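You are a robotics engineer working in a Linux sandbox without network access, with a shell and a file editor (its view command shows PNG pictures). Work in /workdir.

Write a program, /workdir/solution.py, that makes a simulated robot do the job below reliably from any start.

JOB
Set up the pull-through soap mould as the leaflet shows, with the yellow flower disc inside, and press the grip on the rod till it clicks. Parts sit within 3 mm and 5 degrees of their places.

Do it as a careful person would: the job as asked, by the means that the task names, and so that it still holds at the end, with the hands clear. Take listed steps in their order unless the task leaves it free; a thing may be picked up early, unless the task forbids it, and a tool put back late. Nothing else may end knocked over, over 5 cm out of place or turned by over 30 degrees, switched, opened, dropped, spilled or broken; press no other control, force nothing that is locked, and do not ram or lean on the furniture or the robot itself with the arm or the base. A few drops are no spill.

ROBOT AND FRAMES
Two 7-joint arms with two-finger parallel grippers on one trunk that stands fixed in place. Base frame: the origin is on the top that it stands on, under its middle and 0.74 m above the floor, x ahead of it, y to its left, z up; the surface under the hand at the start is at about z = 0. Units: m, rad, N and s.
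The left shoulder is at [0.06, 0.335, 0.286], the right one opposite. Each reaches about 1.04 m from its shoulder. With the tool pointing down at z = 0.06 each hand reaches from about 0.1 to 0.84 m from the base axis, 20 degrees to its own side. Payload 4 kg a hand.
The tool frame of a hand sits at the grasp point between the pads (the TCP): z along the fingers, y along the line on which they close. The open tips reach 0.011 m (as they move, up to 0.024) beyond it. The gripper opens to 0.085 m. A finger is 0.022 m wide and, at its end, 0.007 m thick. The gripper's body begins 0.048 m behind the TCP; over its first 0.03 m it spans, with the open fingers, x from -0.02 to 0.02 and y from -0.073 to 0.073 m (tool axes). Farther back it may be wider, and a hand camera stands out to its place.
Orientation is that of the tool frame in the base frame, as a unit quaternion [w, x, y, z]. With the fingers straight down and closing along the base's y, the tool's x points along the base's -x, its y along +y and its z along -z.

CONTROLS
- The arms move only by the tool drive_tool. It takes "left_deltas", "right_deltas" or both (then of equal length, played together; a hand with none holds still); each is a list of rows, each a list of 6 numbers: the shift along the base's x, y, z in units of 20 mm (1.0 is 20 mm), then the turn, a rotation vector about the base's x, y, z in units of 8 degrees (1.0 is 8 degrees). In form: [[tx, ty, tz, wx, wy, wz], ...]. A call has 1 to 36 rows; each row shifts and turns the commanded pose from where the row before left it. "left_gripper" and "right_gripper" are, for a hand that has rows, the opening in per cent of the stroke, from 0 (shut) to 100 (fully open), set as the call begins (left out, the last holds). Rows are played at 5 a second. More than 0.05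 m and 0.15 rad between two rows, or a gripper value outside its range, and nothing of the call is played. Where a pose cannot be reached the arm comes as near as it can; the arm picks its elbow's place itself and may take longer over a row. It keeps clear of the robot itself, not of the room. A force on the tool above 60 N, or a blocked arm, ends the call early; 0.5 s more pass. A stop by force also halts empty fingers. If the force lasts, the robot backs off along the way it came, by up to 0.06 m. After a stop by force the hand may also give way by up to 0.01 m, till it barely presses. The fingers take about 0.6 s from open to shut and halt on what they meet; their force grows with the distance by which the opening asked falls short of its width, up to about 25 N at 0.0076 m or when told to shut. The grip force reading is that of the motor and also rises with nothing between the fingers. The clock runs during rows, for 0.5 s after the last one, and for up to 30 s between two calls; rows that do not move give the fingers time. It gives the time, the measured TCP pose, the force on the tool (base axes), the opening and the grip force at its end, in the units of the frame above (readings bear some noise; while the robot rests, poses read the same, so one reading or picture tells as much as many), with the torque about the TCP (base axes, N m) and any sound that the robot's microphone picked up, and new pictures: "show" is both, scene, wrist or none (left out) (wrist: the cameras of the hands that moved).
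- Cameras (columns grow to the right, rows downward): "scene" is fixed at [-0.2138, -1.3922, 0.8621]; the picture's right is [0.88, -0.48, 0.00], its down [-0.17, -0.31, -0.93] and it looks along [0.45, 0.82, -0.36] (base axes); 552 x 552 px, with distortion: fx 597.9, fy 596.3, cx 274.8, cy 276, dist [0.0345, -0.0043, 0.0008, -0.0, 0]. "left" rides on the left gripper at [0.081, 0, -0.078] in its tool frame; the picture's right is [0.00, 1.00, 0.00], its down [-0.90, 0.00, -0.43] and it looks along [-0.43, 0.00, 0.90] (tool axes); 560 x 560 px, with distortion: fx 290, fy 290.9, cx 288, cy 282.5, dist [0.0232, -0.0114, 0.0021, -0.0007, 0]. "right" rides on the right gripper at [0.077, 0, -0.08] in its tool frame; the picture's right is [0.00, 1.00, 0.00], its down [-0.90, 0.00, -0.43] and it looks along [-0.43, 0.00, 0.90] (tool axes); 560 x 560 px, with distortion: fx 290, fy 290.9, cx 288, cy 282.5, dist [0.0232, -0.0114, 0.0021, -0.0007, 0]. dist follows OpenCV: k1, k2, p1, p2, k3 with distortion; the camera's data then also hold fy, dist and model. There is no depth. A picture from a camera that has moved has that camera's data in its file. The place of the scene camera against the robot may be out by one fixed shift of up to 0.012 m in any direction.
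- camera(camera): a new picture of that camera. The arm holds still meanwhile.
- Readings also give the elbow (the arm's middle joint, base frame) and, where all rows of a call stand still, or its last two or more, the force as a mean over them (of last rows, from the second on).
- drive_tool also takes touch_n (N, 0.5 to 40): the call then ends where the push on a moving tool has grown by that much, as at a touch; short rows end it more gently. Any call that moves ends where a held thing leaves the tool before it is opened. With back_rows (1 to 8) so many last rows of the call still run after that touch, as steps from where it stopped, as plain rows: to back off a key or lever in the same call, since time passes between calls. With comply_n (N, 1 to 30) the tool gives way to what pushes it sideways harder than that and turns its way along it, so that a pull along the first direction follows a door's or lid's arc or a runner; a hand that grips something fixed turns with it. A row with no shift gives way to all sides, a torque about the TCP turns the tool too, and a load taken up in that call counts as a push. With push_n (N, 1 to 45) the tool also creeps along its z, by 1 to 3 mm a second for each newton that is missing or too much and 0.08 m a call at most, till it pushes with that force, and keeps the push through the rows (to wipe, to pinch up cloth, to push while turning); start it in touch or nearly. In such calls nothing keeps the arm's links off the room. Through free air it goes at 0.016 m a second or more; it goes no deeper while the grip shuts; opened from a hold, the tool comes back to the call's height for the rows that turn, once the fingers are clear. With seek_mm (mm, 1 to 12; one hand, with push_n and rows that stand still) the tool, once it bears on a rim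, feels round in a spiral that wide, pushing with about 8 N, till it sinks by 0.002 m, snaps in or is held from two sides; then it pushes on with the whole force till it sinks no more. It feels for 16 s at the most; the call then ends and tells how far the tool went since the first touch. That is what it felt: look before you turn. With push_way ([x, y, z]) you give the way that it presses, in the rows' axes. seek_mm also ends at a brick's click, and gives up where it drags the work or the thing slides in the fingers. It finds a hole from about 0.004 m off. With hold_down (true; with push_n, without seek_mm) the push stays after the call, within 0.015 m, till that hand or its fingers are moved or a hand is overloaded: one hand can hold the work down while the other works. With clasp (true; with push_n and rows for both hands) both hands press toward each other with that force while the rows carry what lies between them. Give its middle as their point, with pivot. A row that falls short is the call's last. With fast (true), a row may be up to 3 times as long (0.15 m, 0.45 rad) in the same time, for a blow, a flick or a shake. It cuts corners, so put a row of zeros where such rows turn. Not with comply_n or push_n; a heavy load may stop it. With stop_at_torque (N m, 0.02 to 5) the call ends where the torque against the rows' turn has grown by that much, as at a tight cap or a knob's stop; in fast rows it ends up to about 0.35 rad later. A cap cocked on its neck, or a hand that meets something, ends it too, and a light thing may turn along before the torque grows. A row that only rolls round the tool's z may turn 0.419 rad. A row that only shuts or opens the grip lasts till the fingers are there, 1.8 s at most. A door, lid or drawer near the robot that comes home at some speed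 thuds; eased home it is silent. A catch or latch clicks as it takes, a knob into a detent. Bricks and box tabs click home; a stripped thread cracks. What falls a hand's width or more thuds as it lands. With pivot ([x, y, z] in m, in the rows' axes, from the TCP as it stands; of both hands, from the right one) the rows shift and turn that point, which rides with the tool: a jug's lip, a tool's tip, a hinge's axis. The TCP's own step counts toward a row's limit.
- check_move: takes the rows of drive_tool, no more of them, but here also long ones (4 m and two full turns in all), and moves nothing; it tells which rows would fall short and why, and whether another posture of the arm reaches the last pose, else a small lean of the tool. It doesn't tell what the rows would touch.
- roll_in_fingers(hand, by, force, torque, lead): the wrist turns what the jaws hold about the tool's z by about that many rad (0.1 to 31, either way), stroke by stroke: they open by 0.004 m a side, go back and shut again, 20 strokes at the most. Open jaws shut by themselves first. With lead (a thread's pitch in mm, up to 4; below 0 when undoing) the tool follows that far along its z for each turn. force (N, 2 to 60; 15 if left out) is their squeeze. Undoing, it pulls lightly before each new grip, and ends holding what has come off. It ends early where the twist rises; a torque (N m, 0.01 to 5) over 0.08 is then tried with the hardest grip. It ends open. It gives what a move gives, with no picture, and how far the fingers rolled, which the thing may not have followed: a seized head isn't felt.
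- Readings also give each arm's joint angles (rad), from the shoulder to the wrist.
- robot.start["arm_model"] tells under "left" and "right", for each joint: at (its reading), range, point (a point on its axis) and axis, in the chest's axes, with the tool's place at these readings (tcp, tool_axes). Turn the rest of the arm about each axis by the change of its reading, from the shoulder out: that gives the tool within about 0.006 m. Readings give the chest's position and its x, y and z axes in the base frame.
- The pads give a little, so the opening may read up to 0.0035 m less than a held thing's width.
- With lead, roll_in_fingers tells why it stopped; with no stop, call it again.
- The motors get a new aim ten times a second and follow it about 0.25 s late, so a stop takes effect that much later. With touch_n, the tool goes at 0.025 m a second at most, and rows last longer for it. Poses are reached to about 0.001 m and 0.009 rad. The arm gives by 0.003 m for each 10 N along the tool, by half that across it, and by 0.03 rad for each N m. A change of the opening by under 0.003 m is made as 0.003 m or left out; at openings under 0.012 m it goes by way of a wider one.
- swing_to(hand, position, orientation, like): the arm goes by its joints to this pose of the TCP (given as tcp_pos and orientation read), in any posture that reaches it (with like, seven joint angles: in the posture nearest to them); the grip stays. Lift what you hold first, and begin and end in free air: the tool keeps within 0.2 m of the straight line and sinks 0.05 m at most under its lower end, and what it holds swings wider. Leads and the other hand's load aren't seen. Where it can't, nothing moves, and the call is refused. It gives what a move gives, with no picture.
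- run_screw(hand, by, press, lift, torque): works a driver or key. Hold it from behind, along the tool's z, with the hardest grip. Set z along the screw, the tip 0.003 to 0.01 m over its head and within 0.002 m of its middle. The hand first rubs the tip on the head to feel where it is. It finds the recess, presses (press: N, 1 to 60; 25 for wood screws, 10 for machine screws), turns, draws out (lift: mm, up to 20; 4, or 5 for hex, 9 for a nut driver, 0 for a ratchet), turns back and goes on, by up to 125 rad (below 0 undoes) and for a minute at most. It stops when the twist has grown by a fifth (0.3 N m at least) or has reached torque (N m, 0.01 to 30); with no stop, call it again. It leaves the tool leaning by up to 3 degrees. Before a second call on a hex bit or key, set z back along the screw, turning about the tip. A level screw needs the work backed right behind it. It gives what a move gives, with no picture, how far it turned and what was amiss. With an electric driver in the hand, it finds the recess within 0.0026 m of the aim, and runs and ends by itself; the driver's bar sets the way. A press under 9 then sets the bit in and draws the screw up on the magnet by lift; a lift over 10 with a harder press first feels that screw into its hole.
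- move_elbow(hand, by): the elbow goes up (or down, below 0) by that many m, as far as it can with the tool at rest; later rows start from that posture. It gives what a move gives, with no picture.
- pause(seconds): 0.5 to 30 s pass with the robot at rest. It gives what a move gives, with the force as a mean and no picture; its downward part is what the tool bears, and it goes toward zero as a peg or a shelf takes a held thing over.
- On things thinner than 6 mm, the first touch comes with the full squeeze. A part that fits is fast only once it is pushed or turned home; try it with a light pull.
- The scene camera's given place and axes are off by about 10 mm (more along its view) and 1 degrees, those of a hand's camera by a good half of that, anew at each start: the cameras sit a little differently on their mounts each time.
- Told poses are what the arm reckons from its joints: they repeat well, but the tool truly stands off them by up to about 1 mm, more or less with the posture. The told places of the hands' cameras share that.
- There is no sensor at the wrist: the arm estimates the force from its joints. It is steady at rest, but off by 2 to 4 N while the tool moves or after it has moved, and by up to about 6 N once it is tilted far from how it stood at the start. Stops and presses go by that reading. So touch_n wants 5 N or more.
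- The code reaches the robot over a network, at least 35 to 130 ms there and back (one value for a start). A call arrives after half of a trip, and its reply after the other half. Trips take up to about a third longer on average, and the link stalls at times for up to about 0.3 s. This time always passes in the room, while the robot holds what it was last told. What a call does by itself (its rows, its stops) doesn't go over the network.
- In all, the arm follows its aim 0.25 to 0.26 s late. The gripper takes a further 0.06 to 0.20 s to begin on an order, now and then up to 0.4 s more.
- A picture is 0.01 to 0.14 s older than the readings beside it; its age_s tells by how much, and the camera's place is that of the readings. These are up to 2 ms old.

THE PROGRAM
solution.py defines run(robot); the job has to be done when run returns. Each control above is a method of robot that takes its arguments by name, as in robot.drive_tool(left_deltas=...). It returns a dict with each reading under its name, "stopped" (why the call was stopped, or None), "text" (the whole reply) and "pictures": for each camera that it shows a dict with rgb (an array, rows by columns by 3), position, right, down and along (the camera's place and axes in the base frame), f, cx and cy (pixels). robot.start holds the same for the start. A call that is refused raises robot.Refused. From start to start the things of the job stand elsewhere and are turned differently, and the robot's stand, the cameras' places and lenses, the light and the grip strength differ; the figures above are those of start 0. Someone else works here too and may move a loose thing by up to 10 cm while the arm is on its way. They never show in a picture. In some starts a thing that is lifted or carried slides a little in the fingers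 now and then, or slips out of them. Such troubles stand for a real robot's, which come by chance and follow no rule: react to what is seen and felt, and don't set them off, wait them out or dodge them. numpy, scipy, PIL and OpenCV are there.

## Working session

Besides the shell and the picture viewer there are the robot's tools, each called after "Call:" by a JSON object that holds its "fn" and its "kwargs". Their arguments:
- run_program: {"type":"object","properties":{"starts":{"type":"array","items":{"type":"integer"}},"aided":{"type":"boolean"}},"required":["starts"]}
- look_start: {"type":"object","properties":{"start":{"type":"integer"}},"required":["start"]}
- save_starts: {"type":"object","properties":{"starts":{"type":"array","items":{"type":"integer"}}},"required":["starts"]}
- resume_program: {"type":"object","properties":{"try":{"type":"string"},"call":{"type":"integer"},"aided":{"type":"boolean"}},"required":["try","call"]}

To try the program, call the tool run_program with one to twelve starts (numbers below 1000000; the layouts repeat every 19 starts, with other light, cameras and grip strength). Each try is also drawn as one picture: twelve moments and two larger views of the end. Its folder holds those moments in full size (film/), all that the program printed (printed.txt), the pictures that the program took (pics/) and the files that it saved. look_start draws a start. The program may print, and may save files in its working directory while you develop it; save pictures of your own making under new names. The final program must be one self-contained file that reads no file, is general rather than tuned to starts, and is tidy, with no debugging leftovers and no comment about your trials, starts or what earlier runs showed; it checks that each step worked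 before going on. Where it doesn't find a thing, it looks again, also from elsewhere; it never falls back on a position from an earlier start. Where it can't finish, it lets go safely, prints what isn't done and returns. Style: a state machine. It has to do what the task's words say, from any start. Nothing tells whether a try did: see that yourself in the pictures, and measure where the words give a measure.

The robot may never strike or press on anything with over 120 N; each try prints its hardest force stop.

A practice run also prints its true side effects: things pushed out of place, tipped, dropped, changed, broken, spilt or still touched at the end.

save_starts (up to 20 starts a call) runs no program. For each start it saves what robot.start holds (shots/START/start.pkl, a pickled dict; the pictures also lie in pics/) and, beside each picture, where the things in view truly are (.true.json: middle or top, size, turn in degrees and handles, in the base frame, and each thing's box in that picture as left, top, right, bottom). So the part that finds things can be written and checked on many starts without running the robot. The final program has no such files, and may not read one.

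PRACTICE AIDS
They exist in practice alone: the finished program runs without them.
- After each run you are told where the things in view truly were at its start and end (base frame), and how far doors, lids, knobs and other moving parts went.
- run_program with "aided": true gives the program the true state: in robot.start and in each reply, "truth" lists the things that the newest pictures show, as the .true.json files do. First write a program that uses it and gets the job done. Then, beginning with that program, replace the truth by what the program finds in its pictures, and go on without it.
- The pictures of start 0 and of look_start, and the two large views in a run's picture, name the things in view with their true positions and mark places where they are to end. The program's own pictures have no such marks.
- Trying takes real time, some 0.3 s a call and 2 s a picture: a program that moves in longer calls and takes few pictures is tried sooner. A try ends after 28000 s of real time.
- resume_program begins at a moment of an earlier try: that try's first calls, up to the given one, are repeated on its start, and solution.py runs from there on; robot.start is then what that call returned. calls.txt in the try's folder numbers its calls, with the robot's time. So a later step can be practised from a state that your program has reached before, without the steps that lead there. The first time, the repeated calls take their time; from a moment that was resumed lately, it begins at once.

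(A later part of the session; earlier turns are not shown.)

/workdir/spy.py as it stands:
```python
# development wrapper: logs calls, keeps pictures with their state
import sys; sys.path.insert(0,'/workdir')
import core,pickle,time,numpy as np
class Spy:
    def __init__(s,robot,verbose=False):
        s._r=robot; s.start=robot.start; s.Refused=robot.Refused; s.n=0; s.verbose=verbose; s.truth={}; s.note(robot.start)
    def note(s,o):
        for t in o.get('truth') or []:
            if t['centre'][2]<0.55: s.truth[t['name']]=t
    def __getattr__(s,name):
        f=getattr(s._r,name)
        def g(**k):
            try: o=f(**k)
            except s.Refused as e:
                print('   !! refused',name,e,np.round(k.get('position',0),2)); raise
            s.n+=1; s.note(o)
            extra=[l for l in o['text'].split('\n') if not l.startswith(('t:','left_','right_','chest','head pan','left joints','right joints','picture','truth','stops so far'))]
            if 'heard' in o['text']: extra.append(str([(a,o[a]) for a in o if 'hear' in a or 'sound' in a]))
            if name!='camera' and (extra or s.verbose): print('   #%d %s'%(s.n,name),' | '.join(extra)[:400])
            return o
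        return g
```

```bash
cd /workdir && cat src/c_fit.py; cat t47.py; cat dev_137.py; ls; ls tries 2>/dev/null | tail -30
```

```text
# ----------------------------------------------------------------------------
# Pictures, and fitting shapes to their edges
# ----------------------------------------------------------------------------

def hidden(eye, points, screens, bodies=()):
    """Which points lie behind one of the screens (blocks) or bodies."""
    rays, distance = unit(points - eye), np.linalg.norm(points - eye, axis=1)
    covered = np.zeros(len(points), bool)

    def passing(middle, radius):
        gap = norm(middle - eye)
        return np.flatnonzero(rays @ (middle - eye) >= (np.sqrt(gap ** 2 - radius ** 2) if gap > radius else -gap))

    for block in screens:
        near = passing(block.frame[:3, 3], norm(block.half) + MM)
        if len(near):
            entry = box_entry(apply(block.inward, eye), rays[near] @ block.frame[:3, :3], block.half + MM / 2)
            covered[near] |= entry < distance[near]
    for body in bodies:
        near = passing(body.middle, np.hypot(body.shape.radius, body.shape.height / 2))
        if len(near):
            entry = body.shape.hit(apply(inverse(body.pose), eye), rays[near] @ body.pose[:3, :3])
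            covered[near] |= entry < distance[near] - MM
    return covered


class Lens:
    """What a camera's data leave out: how it truly sits on its mount, and its colour cast."""

    def __init__(self):
        self.mount, self.cast = np.eye(4), np.zeros(2)


class View:
    """A hand camera's picture; screens are the blocks that hide things in it."""

    def __init__(self, picture, lens, screens):
        self.image = picture["rgb"].astype(np.float32)
        axes = np.stack([picture[k] for k in ("right", "down", "along")], axis=1)
        self.told = pose(picture["position"], Rotation.from_matrix(axes).as_matrix())
        self.matrix = np.array([[picture["f"], 0, picture["cx"]], [0, picture["fy"], picture["cy"]], [0, 0, 1]])
        self.distortion = np.array(picture["dist"], float)
        self.lens, self.screens, self.shift = lens, screens, np.zeros(3)
        logs = np.log(cv2.GaussianBlur(self.image, (0, 0), 0.8) + 8)
        self.tint, self.brightness = logs[..., ::2] - logs[..., 1:2], logs.mean(axis=2)
        self.grid = np.mgrid[2:self.image.shape[0]:4, 2:self.image.shape[1]:4][::-1].reshape(2, -1).T
        self.likenesses = {}

    @property
    def pose(self):
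        return shifted(self.told @ self.lens.mount, self.shift)

    def project(self, points):
        """Pixels of points; those far outside the field of view land outside the picture."""
        local = apply(inverse(self.pose), points)
        x, y = np.moveaxis(np.clip(local[..., :2] / np.maximum(local[..., 2:], 1e-6), -1.6, 1.6), -1, 0)
        k1, k2, p1, p2, k3 = self.distortion
        r = x * x + y * y
        gain = 1 + np.minimum(r, 2.5) * (k1 + np.minimum(r, 2.5) * (k2 + np.minimum(r, 2.5) * k3))
        bent = np.stack([x * gain + 2 * p1 * x * y + p2 * (r + 2 * x * x),
                         y * gain + p1 * (r + 2 * y * y) + 2 * p2 * x * y], axis=-1)
        return bent * np.diag(self.matrix)[:2] + self.matrix[:2, 2]

    def rays(self, pixels):
        flat = cv2.undistortPoints(np.array(pixels, float).reshape(-1, 1, 2), self.matrix, self.distortion)[:, 0]
        return unit(np.c_[flat, np.ones(len(flat))]) @ self.pose[:3, :3].T

    def within(self, pixels, margin=0):
        return ((pixels >= margin) & (pixels <= np.array(self.image.shape[1::-1]) - 1 - margin)).all(axis=-1)

    def hidden(self, points, others=()):
        return hidden(self.pose[:3, 3], points, self.screens, others)

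    def likeness(self, name):
        """How much each pixel looks like the thing, from 0 to 1."""
        if name not in self.likenesses:
            self.likenesses[name] = self.streaks() if name == "rod" else self.coloured(*COLOURS[name])
        return self.likenesses[name]

    def coloured(self, a, b, width, brightnesses):
        a, b = np.float32(a), np.float32(b)
        offset = self.tint - np.float32(self.lens.cast + a)
        share = np.clip(offset @ (b - a) / ((b - a) @ (b - a)), 0, 1)
        variance = width ** 2 + 2 * np.exp(-2 * self.brightness)
        square = ((offset - share[..., None] * (b - a)) ** 2).sum(axis=2) / variance
        beyond = (self.brightness - np.clip(self.brightness, *brightnesses)) / 0.15
        return np.minimum(1.3 * np.exp(-(square + beyond ** 2) / 2), 1)

    def streaks(self):
        """Thin stripes that are greyer than both their sides; that is how bright steel shows."""
        colour = np.linalg.norm(self.tint - np.float32(self.lens.cast), axis=2)
        around = cv2.morphologyEx(colour, cv2.MORPH_CLOSE, cv2.getStructuringElement(cv2.MORPH_ELLIPSE, (15, 15)))
        depth = (around - colour) / (around + 0.15) * (self.brightness > 3)
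        return np.clip((depth - np.maximum(0.15, 0.4 * cv2.dilate(depth, np.ones((7, 7))))) / 0.2, 0, 1)

    def votes(self, name, others=()):
        """How much each pixel speaks for the thing (1) or against it (-1); 0 where the bench is hidden."""
        eye, rays = self.pose[:3, 3], self.rays(self.grid)
        bench = eye + rays * ((0.012 - eye[2]) / np.minimum(rays[:, 2], -0.1))[:, None]
        seen = (rays[:, 2] < -0.1) & ~self.hidden(bench, others)
        seen = cv2.resize(seen.reshape(-1, len(np.unique(self.grid[:, 0]))).astype(np.float32), self.image.shape[1::-1])
        seen[[0, -1]] = seen[:, [0, -1]] = 0
        return (2 * self.likeness(name) - 1) * seen

    def balance(self):
        """Take the camera's colour cast from the kit's board, if enough of it shows."""
        green = np.mean(COLOURS["board"][:2], axis=0)
        below = self.grid[self.rays(self.grid)[:, 2] < -0.8]
        tints, cast = self.tint[below[:, 1], below[:, 0]] - green, np.zeros(2)
        for width in (0.15, 0.08, 0.05):
            near = np.linalg.norm(tints - cast, axis=1) < width
            if near.sum() < 300:
                return
            cast = np.median(tints[near], axis=0)
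        self.lens.cast = cast


def sample(image, pixels):
    flat = pixels.reshape(len(pixels), -1, 2).astype(np.float32)
    values = cv2.remap(image, flat, None, cv2.INTER_LINEAR, borderMode=cv2.BORDER_REPLICATE)
    return values.reshape(pixels.shape[:-1] + image.shape[2:])


class Body:
    """A shape at a pose, with a prior: where it is expected, and how surely along and about which axes."""

    def __init__(self, name, where, spread=(30, 30, 30), swing_spread=(30, 30, 30), axes=None):
        self.name, self.shape, self.pose = name, SHAPES[name], where.copy()
        self.support, self.seen = 0.0, 0
        self.expect(spread, swing_spread, axes)

    def expect(self, spread, swing_spread, axes=None):
        """Take the present pose as the expected one, give or take so many mm and degrees."""
        axes = np.eye(3) if axes is None else axes
        self.expected = self.pose.copy()
        self.certainty = np.zeros((6, 6))
        self.certainty[:3, :3] = axes / (np.array(spread) * MM) ** 2 @ axes.T
        self.certainty[3:, 3:] = axes / np.radians(swing_spread) ** 2 @ axes.T
        return self

    @property
    def place(self):
        return self.pose[:3, 3]

    @property
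    def axis(self):
        return self.pose[:3, 2]

    @property
    def tilt(self):
        return angle(self.axis, UP)

    @property
    def middle(self):
        return self.at(self.shape.height / 2)

    @property
    def lowest(self):
        return apply(self.pose, self.shape.skin)[:, 2].min()

    @property
    def evidence(self):
        """How much the edges that were found outweigh those that were missed."""
        return self.seen * (self.support - 0.25)

    @property
    def reversed(self):
        """The pose with the ends changed round."""
        return self.pose @ pose(UP * self.shape.height, about("x", 180))

    def at(self, height):
        return self.place + height * self.axis

    def edges(self, view, others=(), pitch=3.0):
        """The visible edge points, their pixels and normals, and the pixels that they move per m."""
        eye = view.pose[:3, 3]
        distance = norm(self.middle - eye)
        if not view.within(view.project(apply(self.pose, self.shape.skin))).any():
            return None
        points, tangents = self.shape.edges(apply(inverse(self.pose), eye), pitch * distance / view.matrix[0, 0])
        points, tangents = apply(self.pose, points), tangents @ self.pose[:3, :3].T
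        moved = view.project(points + 1e-4 * np.vstack([np.zeros(3), np.eye(3)])[:, None])
        pixels, slopes = moved[0], (moved[1:] - moved[0]) / 1e-4
        along = np.einsum("nk,knj->nj", tangents, slopes)
        normals = unit(along)[:, ::-1] * [1, -1]
        keep = view.within(pixels, 4) & (np.linalg.norm(along, axis=1) * distance > 0.15 * view.matrix[0, 0])
        keep[keep] = ~view.hidden(points[keep], [b for b in others if b.name != self.name])
        if keep.sum() < 8:
            return None
        return points[keep], pixels[keep], normals[keep], np.einsum("nj,knj->nk", normals, slopes)[keep]

    def match(self, view, pixels, normals, reach):
        """Along each normal, the offset in pixels of the picture's matching edge, and its weight from 0 to 1.

        An edge has to show the body's colour on the sides where the body lies, unless it is the shiny rod.
        With a long reach, all points first vote on a common shift.
        """
        steps = np.arange(-reach - 2, reach + 2.01, 0.5)
        line = pixels[:, None] + normals[:, None] * steps[:, None]
        aside = (normals[:, ::-1] * [1, -1])[:, None, None] * np.array([-1.2, 0, 1.2])[:, None]
        colours = sample(view.image, line[:, :, None] + aside).mean(axis=2)
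        slope = np.linalg.norm(colours[:, 4:-2] - colours[:, 2:-4], axis=2) / (25 + colours.mean(axis=(1, 2)))[:, None]
        before, here, after = slope[:, :-2], slope[:, 1:-1], slope[:, 2:]
        steps = steps[4:-4]

        like = sample(view.likeness(self.name), line)
        rays = view.rays(np.vstack([pixels - 1.5 * normals, pixels + 1.5 * normals])) @ self.pose[:3, :3]
        inside = np.isfinite(self.shape.hit(apply(inverse(self.pose), view.pose[:3, 3]), rays)).reshape(2, -1, 1)
        like = np.stack([np.maximum(like[:, :-8], like[:, 1:-7]), np.maximum(like[:, 8:], like[:, 7:-1])])
        least = 0.85 * (self.name == "rod")
        agreement = np.where(inside, np.maximum(0.3 + 0.7 * like, least), 1 - 0.7 * like).prod(axis=0)
        clear = np.where((here >= before) & (here > after), np.clip((here - 0.015) / 0.07, 0, 1), 0) * agreement

        common = np.zeros(len(pixels))
        if reach > 3:
            shifts = np.mgrid[-reach:reach + 1, -reach:reach + 1].reshape(2, -1).T
            shifts = shifts[np.linalg.norm(shifts, axis=1) <= reach]
            blurred = cv2.blur(cv2.dilate(clear, np.ones((1, 3))), (3, 1))
            columns = np.round(2 * (normals @ shifts.T + reach)).astype(int)
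            votes = np.take_along_axis(blurred, columns, axis=1).sum(axis=0)
            common = normals @ shifts[np.argmax(votes * (1 - 0.2 * np.linalg.norm(shifts, axis=1) / reach))]
        window = min(reach, 3)
        merit = clear * (0.15 + here) * np.exp(-((steps - common[:, None]) / window) ** 2)
        best = np.arange(len(pixels)), merit.argmax(axis=1)
        bend = np.minimum(before[best] - 2 * here[best] + after[best], -1e-9)
        offset = steps[best[1]] + np.clip(0.25 * (before[best] - after[best]) / bend, -0.25, 0.25)
        return offset, clear[best] / (1 + ((offset - common) / (0.35 * window)) ** 2)


def fit(bodies, views, reaches=(5, 3, 2, 2), others=(), lenses=(), play=0.0):
    """Move the bodies till their edges lie on those of the views.

    The mounts of the given lenses are corrected along with them, and each view
    may shift by about play (m). Each body's support becomes the share of its
    visible edges that was found.
    """
    first_view, first_mount = 6 * len(bodies), 6 * len(bodies) + 3 * len(views)
    size = first_mount + 6 * len(lenses)
    for reach in reaches:
        matrix, vector = np.zeros((size, size)), np.zeros(size)

        def prior(first, certainty, error):
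            span = slice(first, first + len(error))
            matrix[span, span] += certainty
            vector[span] += certainty @ error

        for i, body in enumerate(bodies):
            prior(6 * i, body.certainty, np.r_[body.expected[:3, 3] - body.place,
                                               rotation_vector(body.expected[:3, :3] @ body.pose[:3, :3].T)])
            found = [np.zeros(0)]
            for j, view in enumerate(views):
                edges = body.edges(view, [*bodies, *others], 3 if reach <= 3 else 4.5)
                if edges is None:
                    continue
                points, pixels, normals, slopes = edges
                offset, weight = body.match(view, pixels, normals, reach)
                found.append(weight)
                weight = weight * weight.mean()
                columns = [np.arange(6) + 6 * i, np.arange(3) + first_view + 3 * j]
                blocks = [slopes, np.cross(points - body.place, slopes), -slopes]
                if view.lens in lenses:
                    camera = view.pose
                    columns.append(np.arange(6) + first_mount + 6 * lenses.index(view.lens))
                    blocks += [-slopes @ camera[:3, :3], -np.cross(points - camera[:3, 3], slopes) @ camera[:3, :3]]
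                columns, jacobian = np.concatenate(columns), np.hstack(blocks)
                matrix[np.ix_(columns, columns)] += jacobian.T * weight @ jacobian
                vector[columns] += jacobian.T @ (weight * offset)
            found = np.concatenate(found)
            body.support, body.seen = found.sum() / max(len(found), 20), len(found)
        for j, view in enumerate(views):
            prior(first_view + 3 * j, np.eye(3) / max(play, 1e-6) ** 2, -view.shift)
        for k, lens in enumerate(lenses):
            prior(first_mount + 6 * k, np.diag(1 / np.repeat([6 * MM, 0.012], 3) ** 2),
                  -np.r_[lens.mount[:3, 3], rotation_vector(lens.mount[:3, :3])])
        step = np.linalg.solve(matrix, vector)
        for i, body in enumerate(bodies):
            change = step[6 * i:][:6]
            body.pose = pose(body.place + change[:3], rotation(change[3:]) @ body.pose[:3, :3])
        for j, view in enumerate(views):
            view.shift = view.shift + step[first_view + 3 * j:][:3]
        for k, lens in enumerate(lenses):
            change = step[first_mount + 6 * k:][:6]
            lens.mount = lens.mount @ pose(change[:3], rotation(change[3:]))
    for view in views:
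        view.shift = np.zeros(3)


def fit_among(body, trials, views, others, favour=0.01):
    """Fit the body from whichever of the trial poses agrees best with the views.

    The first is the likeliest, and is favoured by that share of its edges.
    """
    rivals = [copy.copy(body) for _ in trials]
    for rival, where in zip(rivals, trials):
        rival.pose = rival.expected = where
    first = rivals[0]
    for reaches, kept in (((6, 3), 3), ((4, 3, 2, 2), 1)):
        for rival in rivals:
            fit([rival], views, reaches, others, play=MM)
        rivals = sorted(rivals, key=lambda rival: -rival.evidence - favour * rival.seen * (rival is first))[:kept]
    vars(body).update(vars(rivals[0]))


def fit_ends(rod, shapes, views, others):
    """Slide the rod along its fitted axis, either way round and in each shape, to where its ends show; fit it again."""
    def merit(trial):
        rival = copy.copy(rod)
        rival.shape, rival.pose = trial
        middle = rival.middle
        fit([rival], views, (2,), others)
        return rival.seen * (rival.support - 0.3) - 100 * norm(middle - rod.middle)

    poses = [end @ pose(UP * by) for end in (rod.pose, rod.reversed) for by in np.arange(-0.06, 0.061, 0.002)]
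    rod.shape, rod.pose = max(itertools.product(shapes, poses), key=merit)
    rod.expected = rod.pose
    fit([rod], views, (3, 2, 2), others, play=MM)
from t33 import *
import os
run='059_start174'
if not os.path.exists('/tmp/c174.pkl'):
    c,lenses=calibrated(run); pickle.dump((lenses,{n:b.pose for n,b in c.things.items()},c.board.pose,c.leaflet.pose),open('/tmp/c174.pkl','wb'))
lenses,poses=pickle.load(open('/tmp/c174.pkl','rb'))[:2]; foot=Body('foot',poses['foot']); print('foot',foot.place,'tip',fingertip(0.05),list(poses))
def tool(n):
    p=json.load(open('/workdir/runs/%s/pics/%s.json'%(run,n))); ax=np.stack([p[k] for k in('right','down','along')],axis=1)
    return pose(p['position'],ax)@inverse(pose(CAMERA_PLACE+[-0.002,0,-0.001],np.stack([[0,1,0],np.cross(CAMERA_VIEW,[0,1,0]),CAMERA_VIEW],axis=1)))
def rel(t,b):
    o,a=apply(inverse(t),b.place),t[:3,:3].T@b.axis; s=-o[0]/a[0]; h=-(o@a)
    return 'axis crosses x=0 at z %.1f, pipe height %.0f; nearest to tcp %s at height %.0f'%(1000*(o+s*a)[2],1000*s,(1000*(o+h*a)).round(1),1000*h)
b=Body('pipe',pose((0.505,0.412,0.025),about('z',-38)@about('y',90))@pose(-UP*0.06))
for n in ('181_right','183_right','185_right'):
    v=views_of(run,[n],lenses); fit([b.expect((5,5,0.3),(0.3,0.3,3))],v,(9,5,3,2,2),play=MM); print(n,b.support,b.middle,tool(n)[:3,3],rel(tool(n),b))
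for names,z in ((['196_left','200_left','201_right'],0.271),(['211_left','214_left','215_right'],0.066)):
    views=views_of(run,names,lenses); b=Body('pipe',foot.pose@pose(UP*z)); b.expect((5,5,10),(5,5,5))
    fit_among(b,[shifted(b.pose,[x,y,-z]) for z in np.arange(0,0.05 if z>0.1 else 0.001,0.008) for x in (0,-.01,.01) for y in (0,-.01,.01,.02)],views,[])
    t=tool(names[-1]); print(names,b.place,b.tilt,b.support,'tcp',t[:3,3],'z',t[:3,2],rel(t,b))
ims=[cv2.imread('/workdir/runs/%s/pics/%s.png'%(run,n)) for n in ('185_right','200_left','214_left')]
cv2.imwrite('/tmp/v.png',np.hstack([cv2.resize(i,(500,500)) for i in ims]))
import sys; sys.path.insert(0,'/workdir')
from dbg import *
@quiet
def run(robot):
    robot=Spy(robot); hook(robot,dump=True)
    robot.start.setdefault('arm_model',pickle.load(open('/workdir/shots/137/start.pkl','rb'))['arm_model'])
    lenses,poses,board,leaflet=pickle.load(open('/workdir/cal_050_start137.pkl','rb'))
    job=Job(robot); job.lost=[]
    poses['pipe']=pose((0.37,0.347,0.009)); print(list(poses)); job.things={n:Body(n,p) for n,p in poses.items()}; job.board=Body('board',board); job.leaflet=Body('leaflet',leaflet)
    for h in job.hands: h.lens=lenses[h.side]
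    job.stack=['cap','rod','disc']; job.height=3
    for n in job.stack: job.things[n].pose=job.foot.pose@pose(UP*PARTS[n].seat)
    h=job.hand=job.hands[1]; job.name='pipe'
    state=job.choose
    if h.opening<0.06:
        h.load=job.things['pipe']; h.width=0.05; h.load.pose=job.foot.pose@pose(UP*0.241); h.grasp=inverse(h.pose)@h.load.pose
        h.way_out=[h.pose]; job.swept=h.bulk(h.posture[None]); job.attempts=1; state=job.aim
    run_from(job,state)
__pycache__
build.py
cal_050_start137.pkl
colours.pkl
colours2.pkl
core.py
core_old.py
dbg.py
dev2.py
dev_137.py
dev_drop.py
dev_probe.py
dev_probe2.py
dev_resume.py
dev_sag.py
dev_stub.py
devlib.py
drops.txt
dv.py
ed.py
final_036.py
final_046.py
final_050.py
final_056.py
final_058.py
fuzz.py
kin.py
mock.py
mont.py
pics
refs.pkl
resume.txt
runs
shots
show_truth.py
solution.py
spy.py
src
src_019
src_024
src_028
src_029
src_032
src_036
src_046
src_050
src_056
src_058
start0
t1.py
t10.py
t11.py
t12.py
t13.py
t14.py
t15.py
t16.py
t17.py
t18.py
t19.py
t2.py
t20.py
t21.py
t22.py
t23.py
t24.py
t25.py
t26.py
t27.py
t28.py
t29.py
t3.py
t30.py
t31.py
t32.py
t33.py
t34.py
t35.py
t36.py
t37.py
t38.py
t39.py
t4.py
t40.py
t41.py
t42.py
t43.py
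t44.py
t45.py
t46.py
t47.py
t5.py
t6.py
t7.py
t8.py
t9.py
tri.py
v
```

```bash
cd /workdir && export OMP_NUM_THREADS=1 OPENBLAS_NUM_THREADS=1 && python3 t47.py; cat runs/059_start174/printed.txt; sed -n 140,200p runs/059_start174/calls.txt | cut -c1-220; cat t33.py | head -60; cat dbg.py
```

```text
foot [0.2686 0.0638 0.0095] tip 0.021164194815394423 ['foot', 'cap', 'spout', 'disc', 'star', 'wheel', 'collar', 'grip', 'rod']
181_right 0.025746891174805428 [0.5046 0.412  0.025 ] [0.4799 0.3815 0.1028] axis crosses x=0 at z 36.3, pipe height -13521; nearest to tcp [-27.6  -0.3  82.7] at height 59
183_right 0.020548716683929186 [0.5044 0.4123 0.025 ] [0.4801 0.3789 0.0648] axis crosses x=0 at z 56.9, pipe height -4; nearest to tcp [ 0.5 -0.3 57.3] at height 61
185_right 0.01619322325813646 [0.5035 0.4114 0.025 ] [0.479  0.3793 0.0379] axis crosses x=0 at z 30.5, pipe height -4859; nearest to tcp [19.6 -0.1 37.6] at height 61
['196_left', '200_left', '201_right'] [0.263  0.0885 0.2796] 0.16637823049902364 0.2995067714259656 tcp [0.27   0.0569 0.3816] z [-0.1735  0.687  -0.7053] axis crosses x=0 at z 45.9, pipe height 70; nearest to tcp [-22.9  -0.9  23.2] at height 102
['211_left', '214_left', '215_right'] [0.2713 0.0671 0.0734] 4.093659759255511 0.4853271584905193 tcp [0.2754 0.0403 0.1776] z [-0.159   0.6468 -0.7455] axis crosses x=0 at z 47.6, pipe height 69; nearest to tcp [-23.8  -1.   24.5] at height 102
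seat (pipe): the pipe slipped out of the fingers
inspect (pipe): the pipe does not show in the mould
inspect (pipe): the pipe does not show in the mould
inspect (disc): the disc does not show in the mould
inspect (disc): the disc does not show in the mould
inspect (rod): the rod does not show in the mould
inspect (rod): the rod does not show in the mould
search (cap): the pipe does not show on the bench
search (cap): the disc does not show on the bench
search (cap): the rod does not show on the bench
inspect (rod): the rod does not show in the mould
inspect (rod): the rod does not show in the mould
search (cap): the disc does not show on the bench
fetch (rod): the rod is not where it was
fetch (rod): the rod cannot be taken by either hand
Not done: the rod, disc, pipe, collar, spout, grip.
140 318.0 s drive_tool
141 319.3 s drive_tool
142 322.4 s swing_to
143 325.4 s swing_to
144 328.9 s swing_to
145 329.0 s camera
146 337.0 s swing_to
147 337.1 s camera
148 340.3 s drive_tool
149 343.7 s swing_to
150 347.2 s swing_to
151 347.3 s camera
152 349.6 s drive_tool
153 349.6 s camera
154 351.3 s drive_tool
155 351.4 s camera
156 352.2 s drive_tool
157 354.0 s drive_tool
158 356.2 s drive_tool
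159 360.3 s swing_to
160 364.0 s swing_to
161 365.3 s swing_to
162 371.4 s swing_to
163 376.9 s swing_to
164 377.0 s camera
165 379.9 s swing_to
166 390.9 s swing_to
167 392.8 s swing_to
168 392.8 s camera
169 392.9 s camera
170 396.9 s drive_tool
171 397.6 s drive_tool
172 398.4 s drive_tool
173 399.1 s drive_tool
174 405.8 s drive_tool
175 409.5 s swing_to
176 412.6 s swing_to
177 415.6 s swing_to
178 415.7 s camera
179 419.3 s swing_to
180 419.4 s camera
181 419.5 s camera
182 421.4 s drive_tool
183 422.2 s drive_tool
184 422.9 s drive_tool
185 423.7 s drive_tool
186 425.3 s drive_tool
187 426.1 s drive_tool
188 428.0 s drive_tool
189 428.8 s drive_tool
190 433.9 s drive_tool
191 434.7 s drive_tool
192 437.8 s swing_to
193 440.7 s swing_to
194 443.6 s swing_to
195 446.6 s swing_to
196 447.8 s swing_to
197 448.8 s drive_tool
198 450.1 s drive_tool
199 454.5 s swing_to
200 454.6 s camera
import sys; sys.path.insert(0,'/workdir')
import core,json,glob,pickle
from core import *
from dv import draw
np.set_printoptions(suppress=True,linewidth=200,precision=4)
def views_of(run,names,lenses):
    out=[]
    for n in names:
        p=json.load(open('/workdir/runs/%s/pics/%s.json'%(run,n))); p['rgb']=cv2.imread('/workdir/runs/%s/pics/%s.png'%(run,n))[...,::-1]
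        side=n.split('_')[1]; ax=np.stack([p[k] for k in('right','down','along')],axis=1)
        cam=pose(p['position'],ax); mount=pose(CAMERA_PLACE+[0.002,0,0.001],np.stack([[0,1,0],np.cross(CAMERA_VIEW,[0,1,0]),CAMERA_VIEW],axis=1))
        tool=cam@inverse(mount)
        scr=[b for b in (Block(tool@f,h) for f,h in hand_boxes(0.085)) if b.distance(cam[:3,3])>0.025]
        out.append(View(p,lenses[side],scr))
    return out
def calibrated(run):
    lenses={s:Lens() for s in SIDES}
    first=views_of(run,['000_left','000_right'],lenses)
    for v in first: v.balance()
    names=sorted(p.split('/')[-1][:-4] for p in glob.glob('/workdir/runs/%s/pics/*.png'%run))[3:11]
    c=Cell.__new__(Cell); c.things,c.lost={},list(THINGS); c.hands=[type('H',(),{'lens':lenses[s]}) for s in SIDES]
    c.board,c.leaflet=(find_sheet(n,first) for n in('board','leaflet'))
    c.calibrate(views_of(run,names,lenses)); return c,lenses
if __name__=='__main__':
    c,lenses=calibrated('037_start116'); pickle.dump((lenses,{n:b.pose for n,b in c.things.items()}),open('/tmp/c116.pkl','wb')); print(c.things['foot'].place)
# development hooks: overlays and state dumps
import sys; sys.path.insert(0,'/workdir')
import core
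from core import *
from spy import Spy
from dv import draw,NAMES
import pickle,time,functools
np.set_printoptions(suppress=True,linewidth=200)
N=[0]
def mm(v): return (np.asarray(v)*1000).round(1).tolist()
def hook(robot,pics=True,dump=False):
    def report(tag,job,bodies,before,views):
        N[0]+=1
        s='  %s%d #%d'%(tag,N[0],robot.n)
        for b,p in zip(bodies,before):
            t=next((t for n,t in robot.truth.items() if NAMES.get(n)==b.name),None)
            s+=' | %s d%s %.1f° t%.1f s%.2f/%d'%(b.name,mm(b.middle-apply(p,UP*b.shape.height/2)),angle(b.axis,p[:3,2]),b.tilt,b.support,b.seen)
            if t: s+=' err%s T%d'%(mm(b.middle-t['centre']),t['tilt'])
        print(s.replace(', ',' '))
        if pics and tag=='fit':
            c=bodies[0].at(0.01) if len(bodies)<2 or bodies[0].name!='foot' else bodies[1].at(bodies[1].shape.height*.7)
            for i,v in enumerate(views):
                im=draw(v,list(bodies),float(np.clip(norm(v.pose[:3,3]-c)*12,1.0,3)),c,others=list(job.things.values()))
                cv2.imwrite('fit%03d_%d.jpg'%(N[0],i),im)
            if dump: pickle.dump(dict(views=[light(v) for v in views],names=[b.name for b in bodies],before=before,things={n:b.pose for n,b in job.things.items()},truth=dict(robot.truth)),open('fit%03d.pkl'%N[0],'wb'))
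    orig=Job.refit
    def refit(self,bodies,views,*a,**k):
        before=[b.pose.copy() for b in bodies]; r=orig(self,bodies,views,*a,**k); report('fit',self,bodies,before,views); return r
    Job.refit=refit
    fa=core.fit_among
    def fit_among(body,trials,views,others,**k):
        fa(body,trials,views,others,**k); report('among',None,[body],[trials[0]],views)
    core.fit_among=fit_among
    t0=time.time()
    for st in STATES:
        def wrap(f):
            @functools.wraps(f)
            def g(self):
                save(self,'s%04d'%robot.n,f.__name__)
                print('== %s %s %s #%d t%.0f real %.0f'%(f.__name__,self.name,self.hand and self.hand.side,robot.n,self.hands[0].readings['t'],time.time()-t0))
                return f(self)
            return g
        if hasattr(Job,st): setattr(Job,st,wrap(getattr(Job,st)))
STATES='orient search level_foot clear_way fetch carry aim seat press inspect recover finish give_up set_aside'.split()
def light(v):
    v=copy.copy(v); v.image=v.image.astype(np.uint8); v.likenesses={}; v.tint=v.brightness=v.grid=None; v.lens=copy.copy(v.lens); return v
def heavy(v):
    v.image=v.image.astype(np.float32); logs=np.log(cv2.GaussianBlur(v.image,(0,0),0.8)+8)
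    v.tint,v.brightness=logs[...,::2]-logs[...,1:2],logs.mean(axis=2); v.grid=np.mgrid[2:560:4,2:560:4][::-1].reshape(2,-1).T; return v
def save(job,name,state):
    if job.board is None: return
    own={k:v for k,v in vars(job).items() if k not in('robot','hands','things','board','leaflet','hand') and not callable(v)}
    pickle.dump(dict(things={n:b.pose for n,b in job.things.items()},board=job.board.pose,leaflet=job.leaflet.pose,own=own,state=state,hand=job.hand and job.hand.side,
        hands=[(h.lens,h.load and h.load.name,h.grasp,h.way_out) for h in job.hands],n=job.robot.n,readings={k:v for k,v in job.hands[0].readings.items() if k not in('pictures','truth')},arm_model=job.robot.start['arm_model']),open(name+'.pkl','wb'))
def load(robot,path):
    d=pickle.load(open(path,'rb')); robot.start.setdefault('arm_model',d['arm_model']); job=Job(robot); robot.n=d['n']
    job.things={n:Body(n,p) for n,p in d['things'].items()}; job.board=Body('board',d['board']); job.leaflet=Body('leaflet',d['leaflet'])
    for h,(l,n,g,w) in zip(job.hands,d['hands']): h.lens=l; h.load=job.things.get(n); h.grasp=g; h.way_out=w; h.width=PARTS[n].holds[0][0] if n in PARTS else 0.014
    vars(job).update(d['own']); job.hand=d['hand'] and job.hands[SIDES.index(d['hand'])]
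    return job,getattr(job,d['state'])
def quiet(f):
    # keeps the log in a file so that the tool's reply stays short
    def g(robot):
        out=sys.stdout
        with open('log.txt','w',buffering=1) as sys.stdout:
            try: f(robot)
            finally: sys.stdout=out
        L=open('log.txt').read().split('\n'); print('\n'.join(l[:150] for l in L if l and not l.startswith((' ','==','RESULT'))))
    return g
def run_from(job,state):
    job.orient=lambda: state; job.run()
```

```bash
cd /workdir && cat src/g_cell.py; cat src/b_shapes.py
```

```text
# ----------------------------------------------------------------------------
# The workplace
# ----------------------------------------------------------------------------

# Viewpoints of the left hand over the board, mirrored for the right: azimuth, slant, distance, and aim from its middle.
SURVEY = ((180, 22, 0.41, 0.02, 0.17), (270, 26, 0.38, 0, 0.2), (0, 22, 0.37, -0.08, 0.13), (60, 45, 0.4, -0.04, 0.03))
PARKING = {"left": ((0.27, 0.51, 0.28), (0.13, 0.59, 0.28)), "right": ((0.27, -0.31, 0.28), (0.2, -0.52, 0.32))}
THINGS = ("foot", "cap", "spout", "disc", "star", "wheel", "pipe", "collar", "grip", "rod")


def eye_at(target, distance, azimuth, slant):
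    return target + distance * about("z", azimuth) @ about("y", slant) @ UP


def camera_on(target, distance, azimuth, slant, roll=0):
    """The tool pose whose camera looks at the target from this azimuth, so many degrees off the vertical."""
    axes = leaning(azimuth, slant - angle(CAMERA_VIEW, UP)) @ rotation(CAMERA_VIEW * np.radians(roll))
    return pose(eye_at(target, distance, azimuth, slant) - axes @ CAMERA_PLACE, axes)


def resting(body):
    """Expect the body to stand level on the bench or the board, if it seems to."""
    seen = body.pose
    for level in (0, BOARD_TOP):
        if body.tilt < 1.5 and abs(body.place[2] - level) < 0.004 and body.name != "foot":
            body.pose = pose([*body.place[:2], level], swing(body.axis, UP) @ seen[:3, :3])
            body.expect((30, 30, 0.15), (0.2, 0.2, 30)).pose = seen
            return body
    return body.expect((30, 30, 30), (30, 30, 30))


class Cell:
    """The two arms, and what is known of the things around them."""

    def __init__(self, robot):
        readings = dict(robot.start)
        self.robot = robot
        self.hands = [Hand(robot, readings, side) for side in SIDES]
        self.things, self.lost, self.last_seen = {}, list(THINGS), {}
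        self.board = self.leaflet = None
        self.doubt = 0

    @property
    def chance(self):
        """How much chance goes into choices, so that a new attempt differs from the last."""
        return min(self.doubt, 4)

    def other(self, hand):
        return self.hands[hand is self.hands[0]]

    def screens(self, hands):
        return [block for hand in hands for block in hand.boxes() + hand.limbs()] + (
            standing_things(self.leaflet.pose) if self.leaflet else [])

    def view(self, hand, picture):
        eye = np.array(picture["position"])
        return View(picture, hand.lens, [block for block in self.screens(self.hands) if block.distance(eye) > 0.025])

    def look(self, hand):
        return self.view(hand, hand.picture())

    def obstacles(self, hand, without=(), other_arm=True, margin=0.003):
        found = room(self.leaflet.pose) + standing_things(self.leaflet.pose) + fixtures(self.board.pose)
        if self.lost:
            found.append(Block.between((0.1, -0.4, 0), (0.7, 0.7, np.clip(hand.pose[2, 3] - 0.06, 0, 0.14))))
        for body in self.things.values():
            if body is not hand.load and body not in without:
                found += solids(body, margin * (3 if body.name == "rod" else 1))
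        other = self.other(hand)
        found.append(pedestal(other.kinematics))
        return found + (other.bulk(other.posture[None]) if other_arm else [])

    def space(self, hand):
        return Space(hand.kinematics, self.obstacles(hand), hand.points())

    def travel(self, hand, options):
        """Take the hand to the start of the best run that a path leads to, and give the option taken."""
        refused, weight = [], 1 if hand.load else 0.4
        for _ in range(4 if options else 0):
            ranked = [option._replace(cost=option.cost + weight * effort(option.posture - hand.posture)
                                      + sum(4 * np.exp(-5 * effort(option.posture - q)) for q in refused)
                                      + (len(refused) + self.chance) * RANDOM.random()) for option in options]
            way = self.space(hand).path(hand.posture, sorted(ranked, key=lambda option: option.cost))
            if way is None:
                break
            try:
                hand.swing_along(way[1])
                return way[0]
            except Refusal:
                refused.append(way[0].posture)
        raise Blocked(f"there is no free way for the {hand.side} arm")

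    def standings(self, hand, poses, penalty=0.0, avoid=()):
        """The arm's options for standing at one of these poses in free air."""
        space, poses = Space(hand.kinematics, self.obstacles(hand) + list(avoid), hand.points()), np.array(poses)
        return space.options(poses[:, None], penalty + np.where(space.hand_room(poses) < 0.018, 10, 0))

    def rise(self, hand):
        """Take the hand straight up from among the things, as far as there is room."""
        hand.withdraw()
        space, q, goal = self.space(hand), hand.posture[None], hand.pose
        least = np.minimum(space.rooms(q) - MM, 0.015)
        while goal[2, 3] < 0.2:
            q, reached = hand.kinematics.follow(q, shifted(goal, 0.02 * UP)[None])
            if not reached[0] or hand.kinematics.slack(q)[0] < 0.08 or (space.rooms(q) < least).any():
                break
            goal = shifted(goal, 0.02 * UP)
        hand.drive(goal, pace=0.02)

    def park(self, hand, coming=()):
        """Take the hand and its elbow to their own side, clear of the work and of the other arm's coming postures."""
        def aside(q):
            elbow = hand.kinematics.forward(q[None])[1][0, 3]
            return hand.outward * (elbow - hand.kinematics.shoulder)[1] > -0.04

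        def crowding(q):
            if not coming:
                return 0
            return max(0.01 - Space(other.kinematics, hand.bulk(q[None]), points).rooms(np.array(coming)).min(), 0)

        other, places = self.other(hand), PARKING[hand.side]
        points = other.points()
        hand.withdraw()
        there = any(norm(hand.pose[:3, 3] - place) < 0.06 for place in places)
        if there and aside(hand.posture) and not crowding(hand.posture):
            return
        stands = list(itertools.product(range(len(places)), range(0, 360, 30), (0, 0.04)))
        poses = [pose(places[rank] + UP * up, leaning(azimuth, 0)) for rank, azimuth, up in stands]
        options = self.standings(hand, poses, np.array([2.0 * rank for rank, _, _ in stands]))
        self.travel(hand, [option._replace(cost=option.cost + 600 * crowding(option.posture))
                           for option in options if aside(option.posture)])

    def make_room(self, hand, options=()):
        """Park the other hand, clear of the best of this one's options; park this one first if it is in the way."""
        coming = [option.posture for option in sorted(options, key=lambda option: option.cost)[:3]]
        try:
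            self.park(self.other(hand), coming)
        except Trouble:
            self.park(hand)
            self.park(self.other(hand), coming)

    def look_from(self, hand, target, azimuth, slant, distance):
        """A view of the target from about there."""
        changes = list(itertools.product((0, -15, 15, -30, 30), (0, 0.03, 0.06)))
        poses = [camera_on(target, distance + more, azimuth + turn, slant) for turn, more in changes]
        self.travel(hand, self.standings(hand, poses, np.array([abs(turn) / 20 + 30 * more for turn, more in changes])))
        return self.look(hand)

    def look_around(self, hand, bodies, points, slants, avoid=()):
        """Two clear views of these points on the bodies, from sides at about a right angle."""
        target = (points.min(axis=0) + points.max(axis=0)) / 2
        nearest = max(0.2, 2.3 * np.linalg.norm(points - target, axis=1).max())
        screens = self.screens([self.other(hand)])
        others = [body for body in self.things.values() if body not in bodies]
        stands = list(itertools.product((nearest, nearest + 0.05), range(0, 360, 15), slants))
        penalties = [8 * hidden(eye_at(target, *stand), points, screens, others).mean() + 8 * stand[0]
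                     + 2 * max(-heading(stand[1])[1] * hand.outward, 0) for stand in stands]
        rolls = (0, -60, 60, 180)
        poses = [camera_on(target, *stand, roll) for stand in stands for roll in rolls]
        options = self.standings(hand, poses, np.repeat(penalties, len(rolls)), avoid)[:600]
        if not options:
            raise Trouble(f"the {hand.side} hand has no place to look from")
        costs, indices, postures = columns(options)
        azimuths = np.radians([stands[index // len(rolls)][1] for index in indices])
        cosines = np.abs(np.cos(azimuths[:, None] - azimuths))
        alike = np.where(cosines < 0.9, 6 * cosines ** 2, np.inf)
        extra, views = (costs + alike + 0.4 * effort(postures[:, None] - postures)).min(axis=1), []
        for _ in range(2):
            ranked = [option._replace(cost=cost) for option, cost in zip(options, costs + extra) if np.isfinite(cost)]
            extra = alike[np.argmax(indices == self.travel(hand, ranked).index)]
            views.append(self.look(hand))
        return views

    def find_sheets(self):
        """Draw the hands back from the shelf, and find the board and the leaflet; turn the hands till they show."""
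        views = [self.view(hand, self.robot.start["pictures"][hand.side]) for hand in self.hands]
        for hand, view in zip(self.hands, views):
            view.balance()
            hand.drive(shifted(hand.pose, [-0.05, 0, 0]), pace=0.02)
        for turn in (40, 40, -120, 0):
            self.board, self.leaflet = (find_sheet(name, views) for name in ("board", "leaflet"))
            if self.board and self.leaflet:
                return True
            for hand in self.hands:
                hand.drive(hand.pose @ pose(axes=about("z", turn)))
                views.append(self.look(hand))
        return False

    def survey(self):
        """Views of the whole board from both hands."""
        views = []
        self.park(self.hands[1])
        for hand in self.hands:
            for azimuth, slant, distance, x, y in SURVEY:
                with contextlib.suppress(Trouble):
                    views.append(self.look_from(hand, self.board.place + [x, y * hand.outward, 0],
                                                azimuth * hand.outward, slant, distance))
            self.park(hand)
        return views

    def calibrate(self, views):
        """Find the things in the views, and with their help how the cameras sit on the hands."""
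        lenses = [hand.lens for hand in self.hands]
        marks = [next((body.expect((15, 15, 3), (3, 3, 10)) for body in sketches(name, views, levels=(BOARD_TOP,))
                       if body.tilt < 1), None) for name in ("foot", "cap", "star", "wheel")]
        fit([body for body in marks if body], views, (15, 12, 8, 5, 4, 3), lenses=lenses, play=MM)
        for name in THINGS:
            body = find(name, views, list(self.things.values()), standing_things(self.leaflet.pose))
            if body:
                self.things[name] = resting(body)
                self.lost.remove(name)
        fit(list(self.things.values()), views, (5, 4, 3, 2, 2), lenses=lenses, play=MM / 2)
        boards = [board for board in (self.board, find_sheet("board", views)) if board]
        for board in boards:
            fit([board], views, (25, 12, 8, 5, 3), self.things.values(), play=MM)
        self.board = max(boards, key=lambda board: board.evidence)

    def review(self, views, names):
        """Forget those of the named things that the views should show, but do not."""
        for name in [name for name in names if name in self.things]:
            body = copy.copy(self.things[name])
            fit([body.expect((2, 2, 1), (1, 1, 1))], views, (5, 3, 2), self.things.values())
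            if body.seen > 60 and body.support < 0.2:
                self.forget(name)

    def forget(self, name):
        """Put a thing on the list of those to be looked for."""
        if name in self.things:
            self.last_seen[name] = self.things.pop(name).middle
        if name not in self.lost:
            self.lost.append(name)

    def look_for(self, name):
        """Look where a thing was last seen, and then over the bench part by part; gives the views."""
        near = [self.last_seen[name][:2]] if name in self.last_seen else []
        views = []
        for aim in near + [(0.42, 0.45), (0.4, -0.25), (0.25, 0.25), (0.22, -0.05), (0.42, 0.1)]:
            hand = min(self.hands, key=lambda hand: (hand.load is not None, (0.1 - aim[1]) * hand.outward))
            self.make_room(hand)
            for azimuth in np.array([180, 270 * hand.outward, 0]) + 35 * self.doubt:
                with contextlib.suppress(Trouble):
                    views.append(self.look_from(hand, np.array([*aim, 0]), azimuth, 22, 0.33))
            body = views and find(name, views[-6:], list(self.things.values()), standing_things(self.leaflet.pose))
            if body:
                self.things[name] = body
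                break
        return views


# ----------------------------------------------------------------------------
# The things' shapes and colours
# ----------------------------------------------------------------------------

def box_entry(origin, rays, half):
    """The multiple of each ray at which it enters a box about zero; infinite where it misses."""
    a, b = (-half - origin) / (rays + 1e-12), (half - origin) / (rays + 1e-12)
    enter, leave = np.minimum(a, b).max(axis=-1), np.maximum(a, b).min(axis=-1)
    return np.where((enter < leave) & (enter > 0), enter, np.inf)


class Shape:
    """A solid turned about z from outlines of (radius, height), and a plate between two corners; all in mm."""

    def __init__(self, *outlines, plate=None):
        rings = [np.array(o, float) * MM for o in outlines] or [np.zeros((0, 2))]
        self.a = np.vstack(rings)
        self.b = np.vstack([np.roll(r, -1, axis=0) for r in rings])
        self.plate = None if plate is None else np.array(plate) * MM
        self.skin = self.surface(0.015, 12)
        self.height, self.radius = self.skin[:, 2].max(), np.hypot(*self.skin[:, :2].T).max()

    def surface(self, pitch, spokes, inset=0.0):
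        """Points on the outer walls and the plate, so many m inside them."""
        ring = np.array([heading(a) for a in np.arange(spokes) * 360 / spokes])
        points = [ring * (r - min(inset, r)) + z * UP for a, b in zip(self.a, self.b) if b[1] > a[1]
                  for r, z in np.linspace(a, b, int((b[1] - a[1]) / pitch) + 2)]
        if self.plate is not None:
            half = np.ptp(self.plate, axis=0) / 2
            pitch = max(pitch, half.max() / 6)
            points.append(box_points(pose(self.plate.mean(axis=0)), np.maximum(half - inset, 0), pitch))
        return np.vstack(points)

    def hit(self, origin, rays):
        """The least multiple of each ray from the origin that meets the solid."""
        (r0, z0), (r1, z1) = self.a.T, self.b.T
        dr, dz = r1 - r0, z1 - z0
        flat = np.abs(dz) < 1e-9
        slope = dr / np.where(flat, 1, dz)
        at_origin = r0 + slope * (origin[2] - z0)
        d = rays[:, :, None]
        a = d[:, 0] ** 2 + d[:, 1] ** 2 - (slope * d[:, 2]) ** 2
        b = origin[0] * d[:, 0] + origin[1] * d[:, 1] - at_origin * slope * d[:, 2]
        c = origin[0] ** 2 + origin[1] ** 2 - at_origin ** 2
        with np.errstate(invalid="ignore", divide="ignore"):
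            root = np.sqrt(b * b - a * c)
            t = np.where(flat, (z0 - origin[2]) / d[:, 2], np.stack([(-b - root) / a, (-b + root) / a]))
            share = np.where(flat, (np.hypot(origin[0] + t * d[:, 0], origin[1] + t * d[:, 1]) - r0) / dr,
                             (origin[2] + t * d[:, 2] - z0) / dz)
        first = np.where((share >= 0) & (share <= 1) & (t > 0), t, np.inf).min(axis=(0, 2), initial=np.inf)
        if self.plate is not None:
            first = np.minimum(first, box_entry(origin - self.plate.mean(axis=0), rays, np.ptp(self.plate, axis=0) / 2))
        return first

    def edges(self, eye, pitch):
        """Points and tangents of the creases and contours that an eye at this place sees."""
        points, tangents = [], []

        def line(u, v):
            n = int(norm(v - u) / pitch)
            points.append(u + (v - u) * ((np.arange(n) + 0.5) / max(n, 1))[:, None])
            tangents.append(np.tile(unit(v - u), (n, 1)))

        for (r, z), (r1, z1) in zip(self.a, self.b):
            if r > 0:
                t = np.linspace(0, 2 * np.pi, max(8, int(2 * np.pi * r / pitch)), endpoint=False)
                points.append(np.stack([r * np.cos(t), r * np.sin(t), np.full(len(t), z)], axis=1))
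                tangents.append(np.stack([-np.sin(t), np.cos(t), 0 * t], axis=1))
            if z1 > z:
                cosine = (r + (r1 - r) / (z1 - z) * (eye[2] - z)) / max(np.hypot(*eye[:2]), 1e-9)
                for side in (-1, 1) if abs(cosine) < 1 else ():
                    out = heading(bearing(eye) + side * np.degrees(np.arccos(cosine)))
                    line(r * out + z * UP, r1 * out + z1 * UP)
        if self.plate is not None:
            for u, v in itertools.combinations(np.array(list(itertools.product(*self.plate.T))), 2):
                if (u == v).sum() == 2:
                    line(u, v)
        points, tangents = np.vstack(points), np.vstack(tangents)
        distance = np.linalg.norm(points - eye, axis=1)
        seen = self.hit(eye, (points - eye) / distance[:, None]) > distance - 0.3 * MM
        return points[seen], tangents[seen]


ROD = [(0, 0), (7.8, 0), (8, 4), (3, 4), (3, 183.7), (1.7, 186), (0, 186)]
DISC = [(3.4, 0), (7.5, 0), (7.5, 17), (3.4, 17)], [(19.2, 0), (21.5, 0), (21.5, 3), (19.2, 3)]
THREADED = Shape(ROD, *np.add(DISC, (0, 4)))    # the rod with the disc on its head
SHAPES = {
    "foot": Shape([(0, 24), (42.3, 25), (42.3, 37), (30.6, 37), (29.5, 25), (0, 25)],
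                  plate=[(-55, -55, 3), (55, 55, 25)]),
    "cap": Shape([(0, 0), (28.4, 0), (28.5, 28), (26.6, 28), (25.5, 7), (8.6, 7), (8.6, 3.5), (0, 3.5)]),
    "rod": Shape(ROD),
    "disc": Shape(*DISC),
    "pipe": Shape([(22.5, 0), (24.9, 0), (24.9, 120), (22.5, 120)]),
    "collar": Shape([(26, 0), (28.7, 0), (28.7, 17), (11.7, 17), (10.4, 12), (26, 12)]),
    "spout": Shape([(7.5, 0), (9.6, 0), (10, 14), (15, 14), (15, 16.5), (13.2, 16.5), (28, 37.6), (28, 47),
                    (26, 47), (26, 38), (7.5, 16.5)]),
    "grip": Shape([(4.5, 0), (8, 0), (11, 12), (11, 21), (8, 25), (0, 25), (0, 15), (3.2, 15), (3.2, 2)]),
    "star": Shape(*DISC),
    "wheel": Shape(*DISC),
    "board": Shape(plate=[(-130, -290, 8.6), (130, 290, 9)]),
    "leaflet": Shape(plate=[(0, -210, 0), (0.4, 210, 325)]),
}
BOARD_TOP = 0.009
LEAFLET_SLOPE = 35.5

# Each colour is a stretch in (log red/green, log blue/green), with its width and its range of log brightness.
COLOURS = {
    "foot": ((0.36, -0.23), (0.65, -0.6), 0.05, (3, 6)),
    "cap": ((0.62, -0.1), (1.3, -0.3), 0.1, (2, 6)),
    "disc": ((0.14, -0.65), (0.27, -1.9), 0.09, (3, 6)),
    "pipe": ((0.0, -0.05), (0.06, -0.14), 0.04, (3.4, 6)),
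    "collar": ((-0.01, 0.01), (-0.06, -0.02), 0.03, (2, 4.65)),
    "spout": ((-0.5, -0.1), (-1.3, -0.1), 0.09, (2, 6)),
    "grip": ((0.22, -0.16), (0.28, -0.27), 0.03, (3, 4.55)),
    "star": ((-0.28, 0.2), (-0.9, 0.6), 0.09, (3, 6)),
    "wheel": ((0.08, 0.25), (0.4, 0.8), 0.09, (3, 6)),
    "board": ((-0.235, -0.1), (-0.205, -0.1), 0.04, (3.5, 6)),
    "leaflet": ((0.0, -0.04), (0.04, -0.08), 0.04, (4.5, 6)),
}
```

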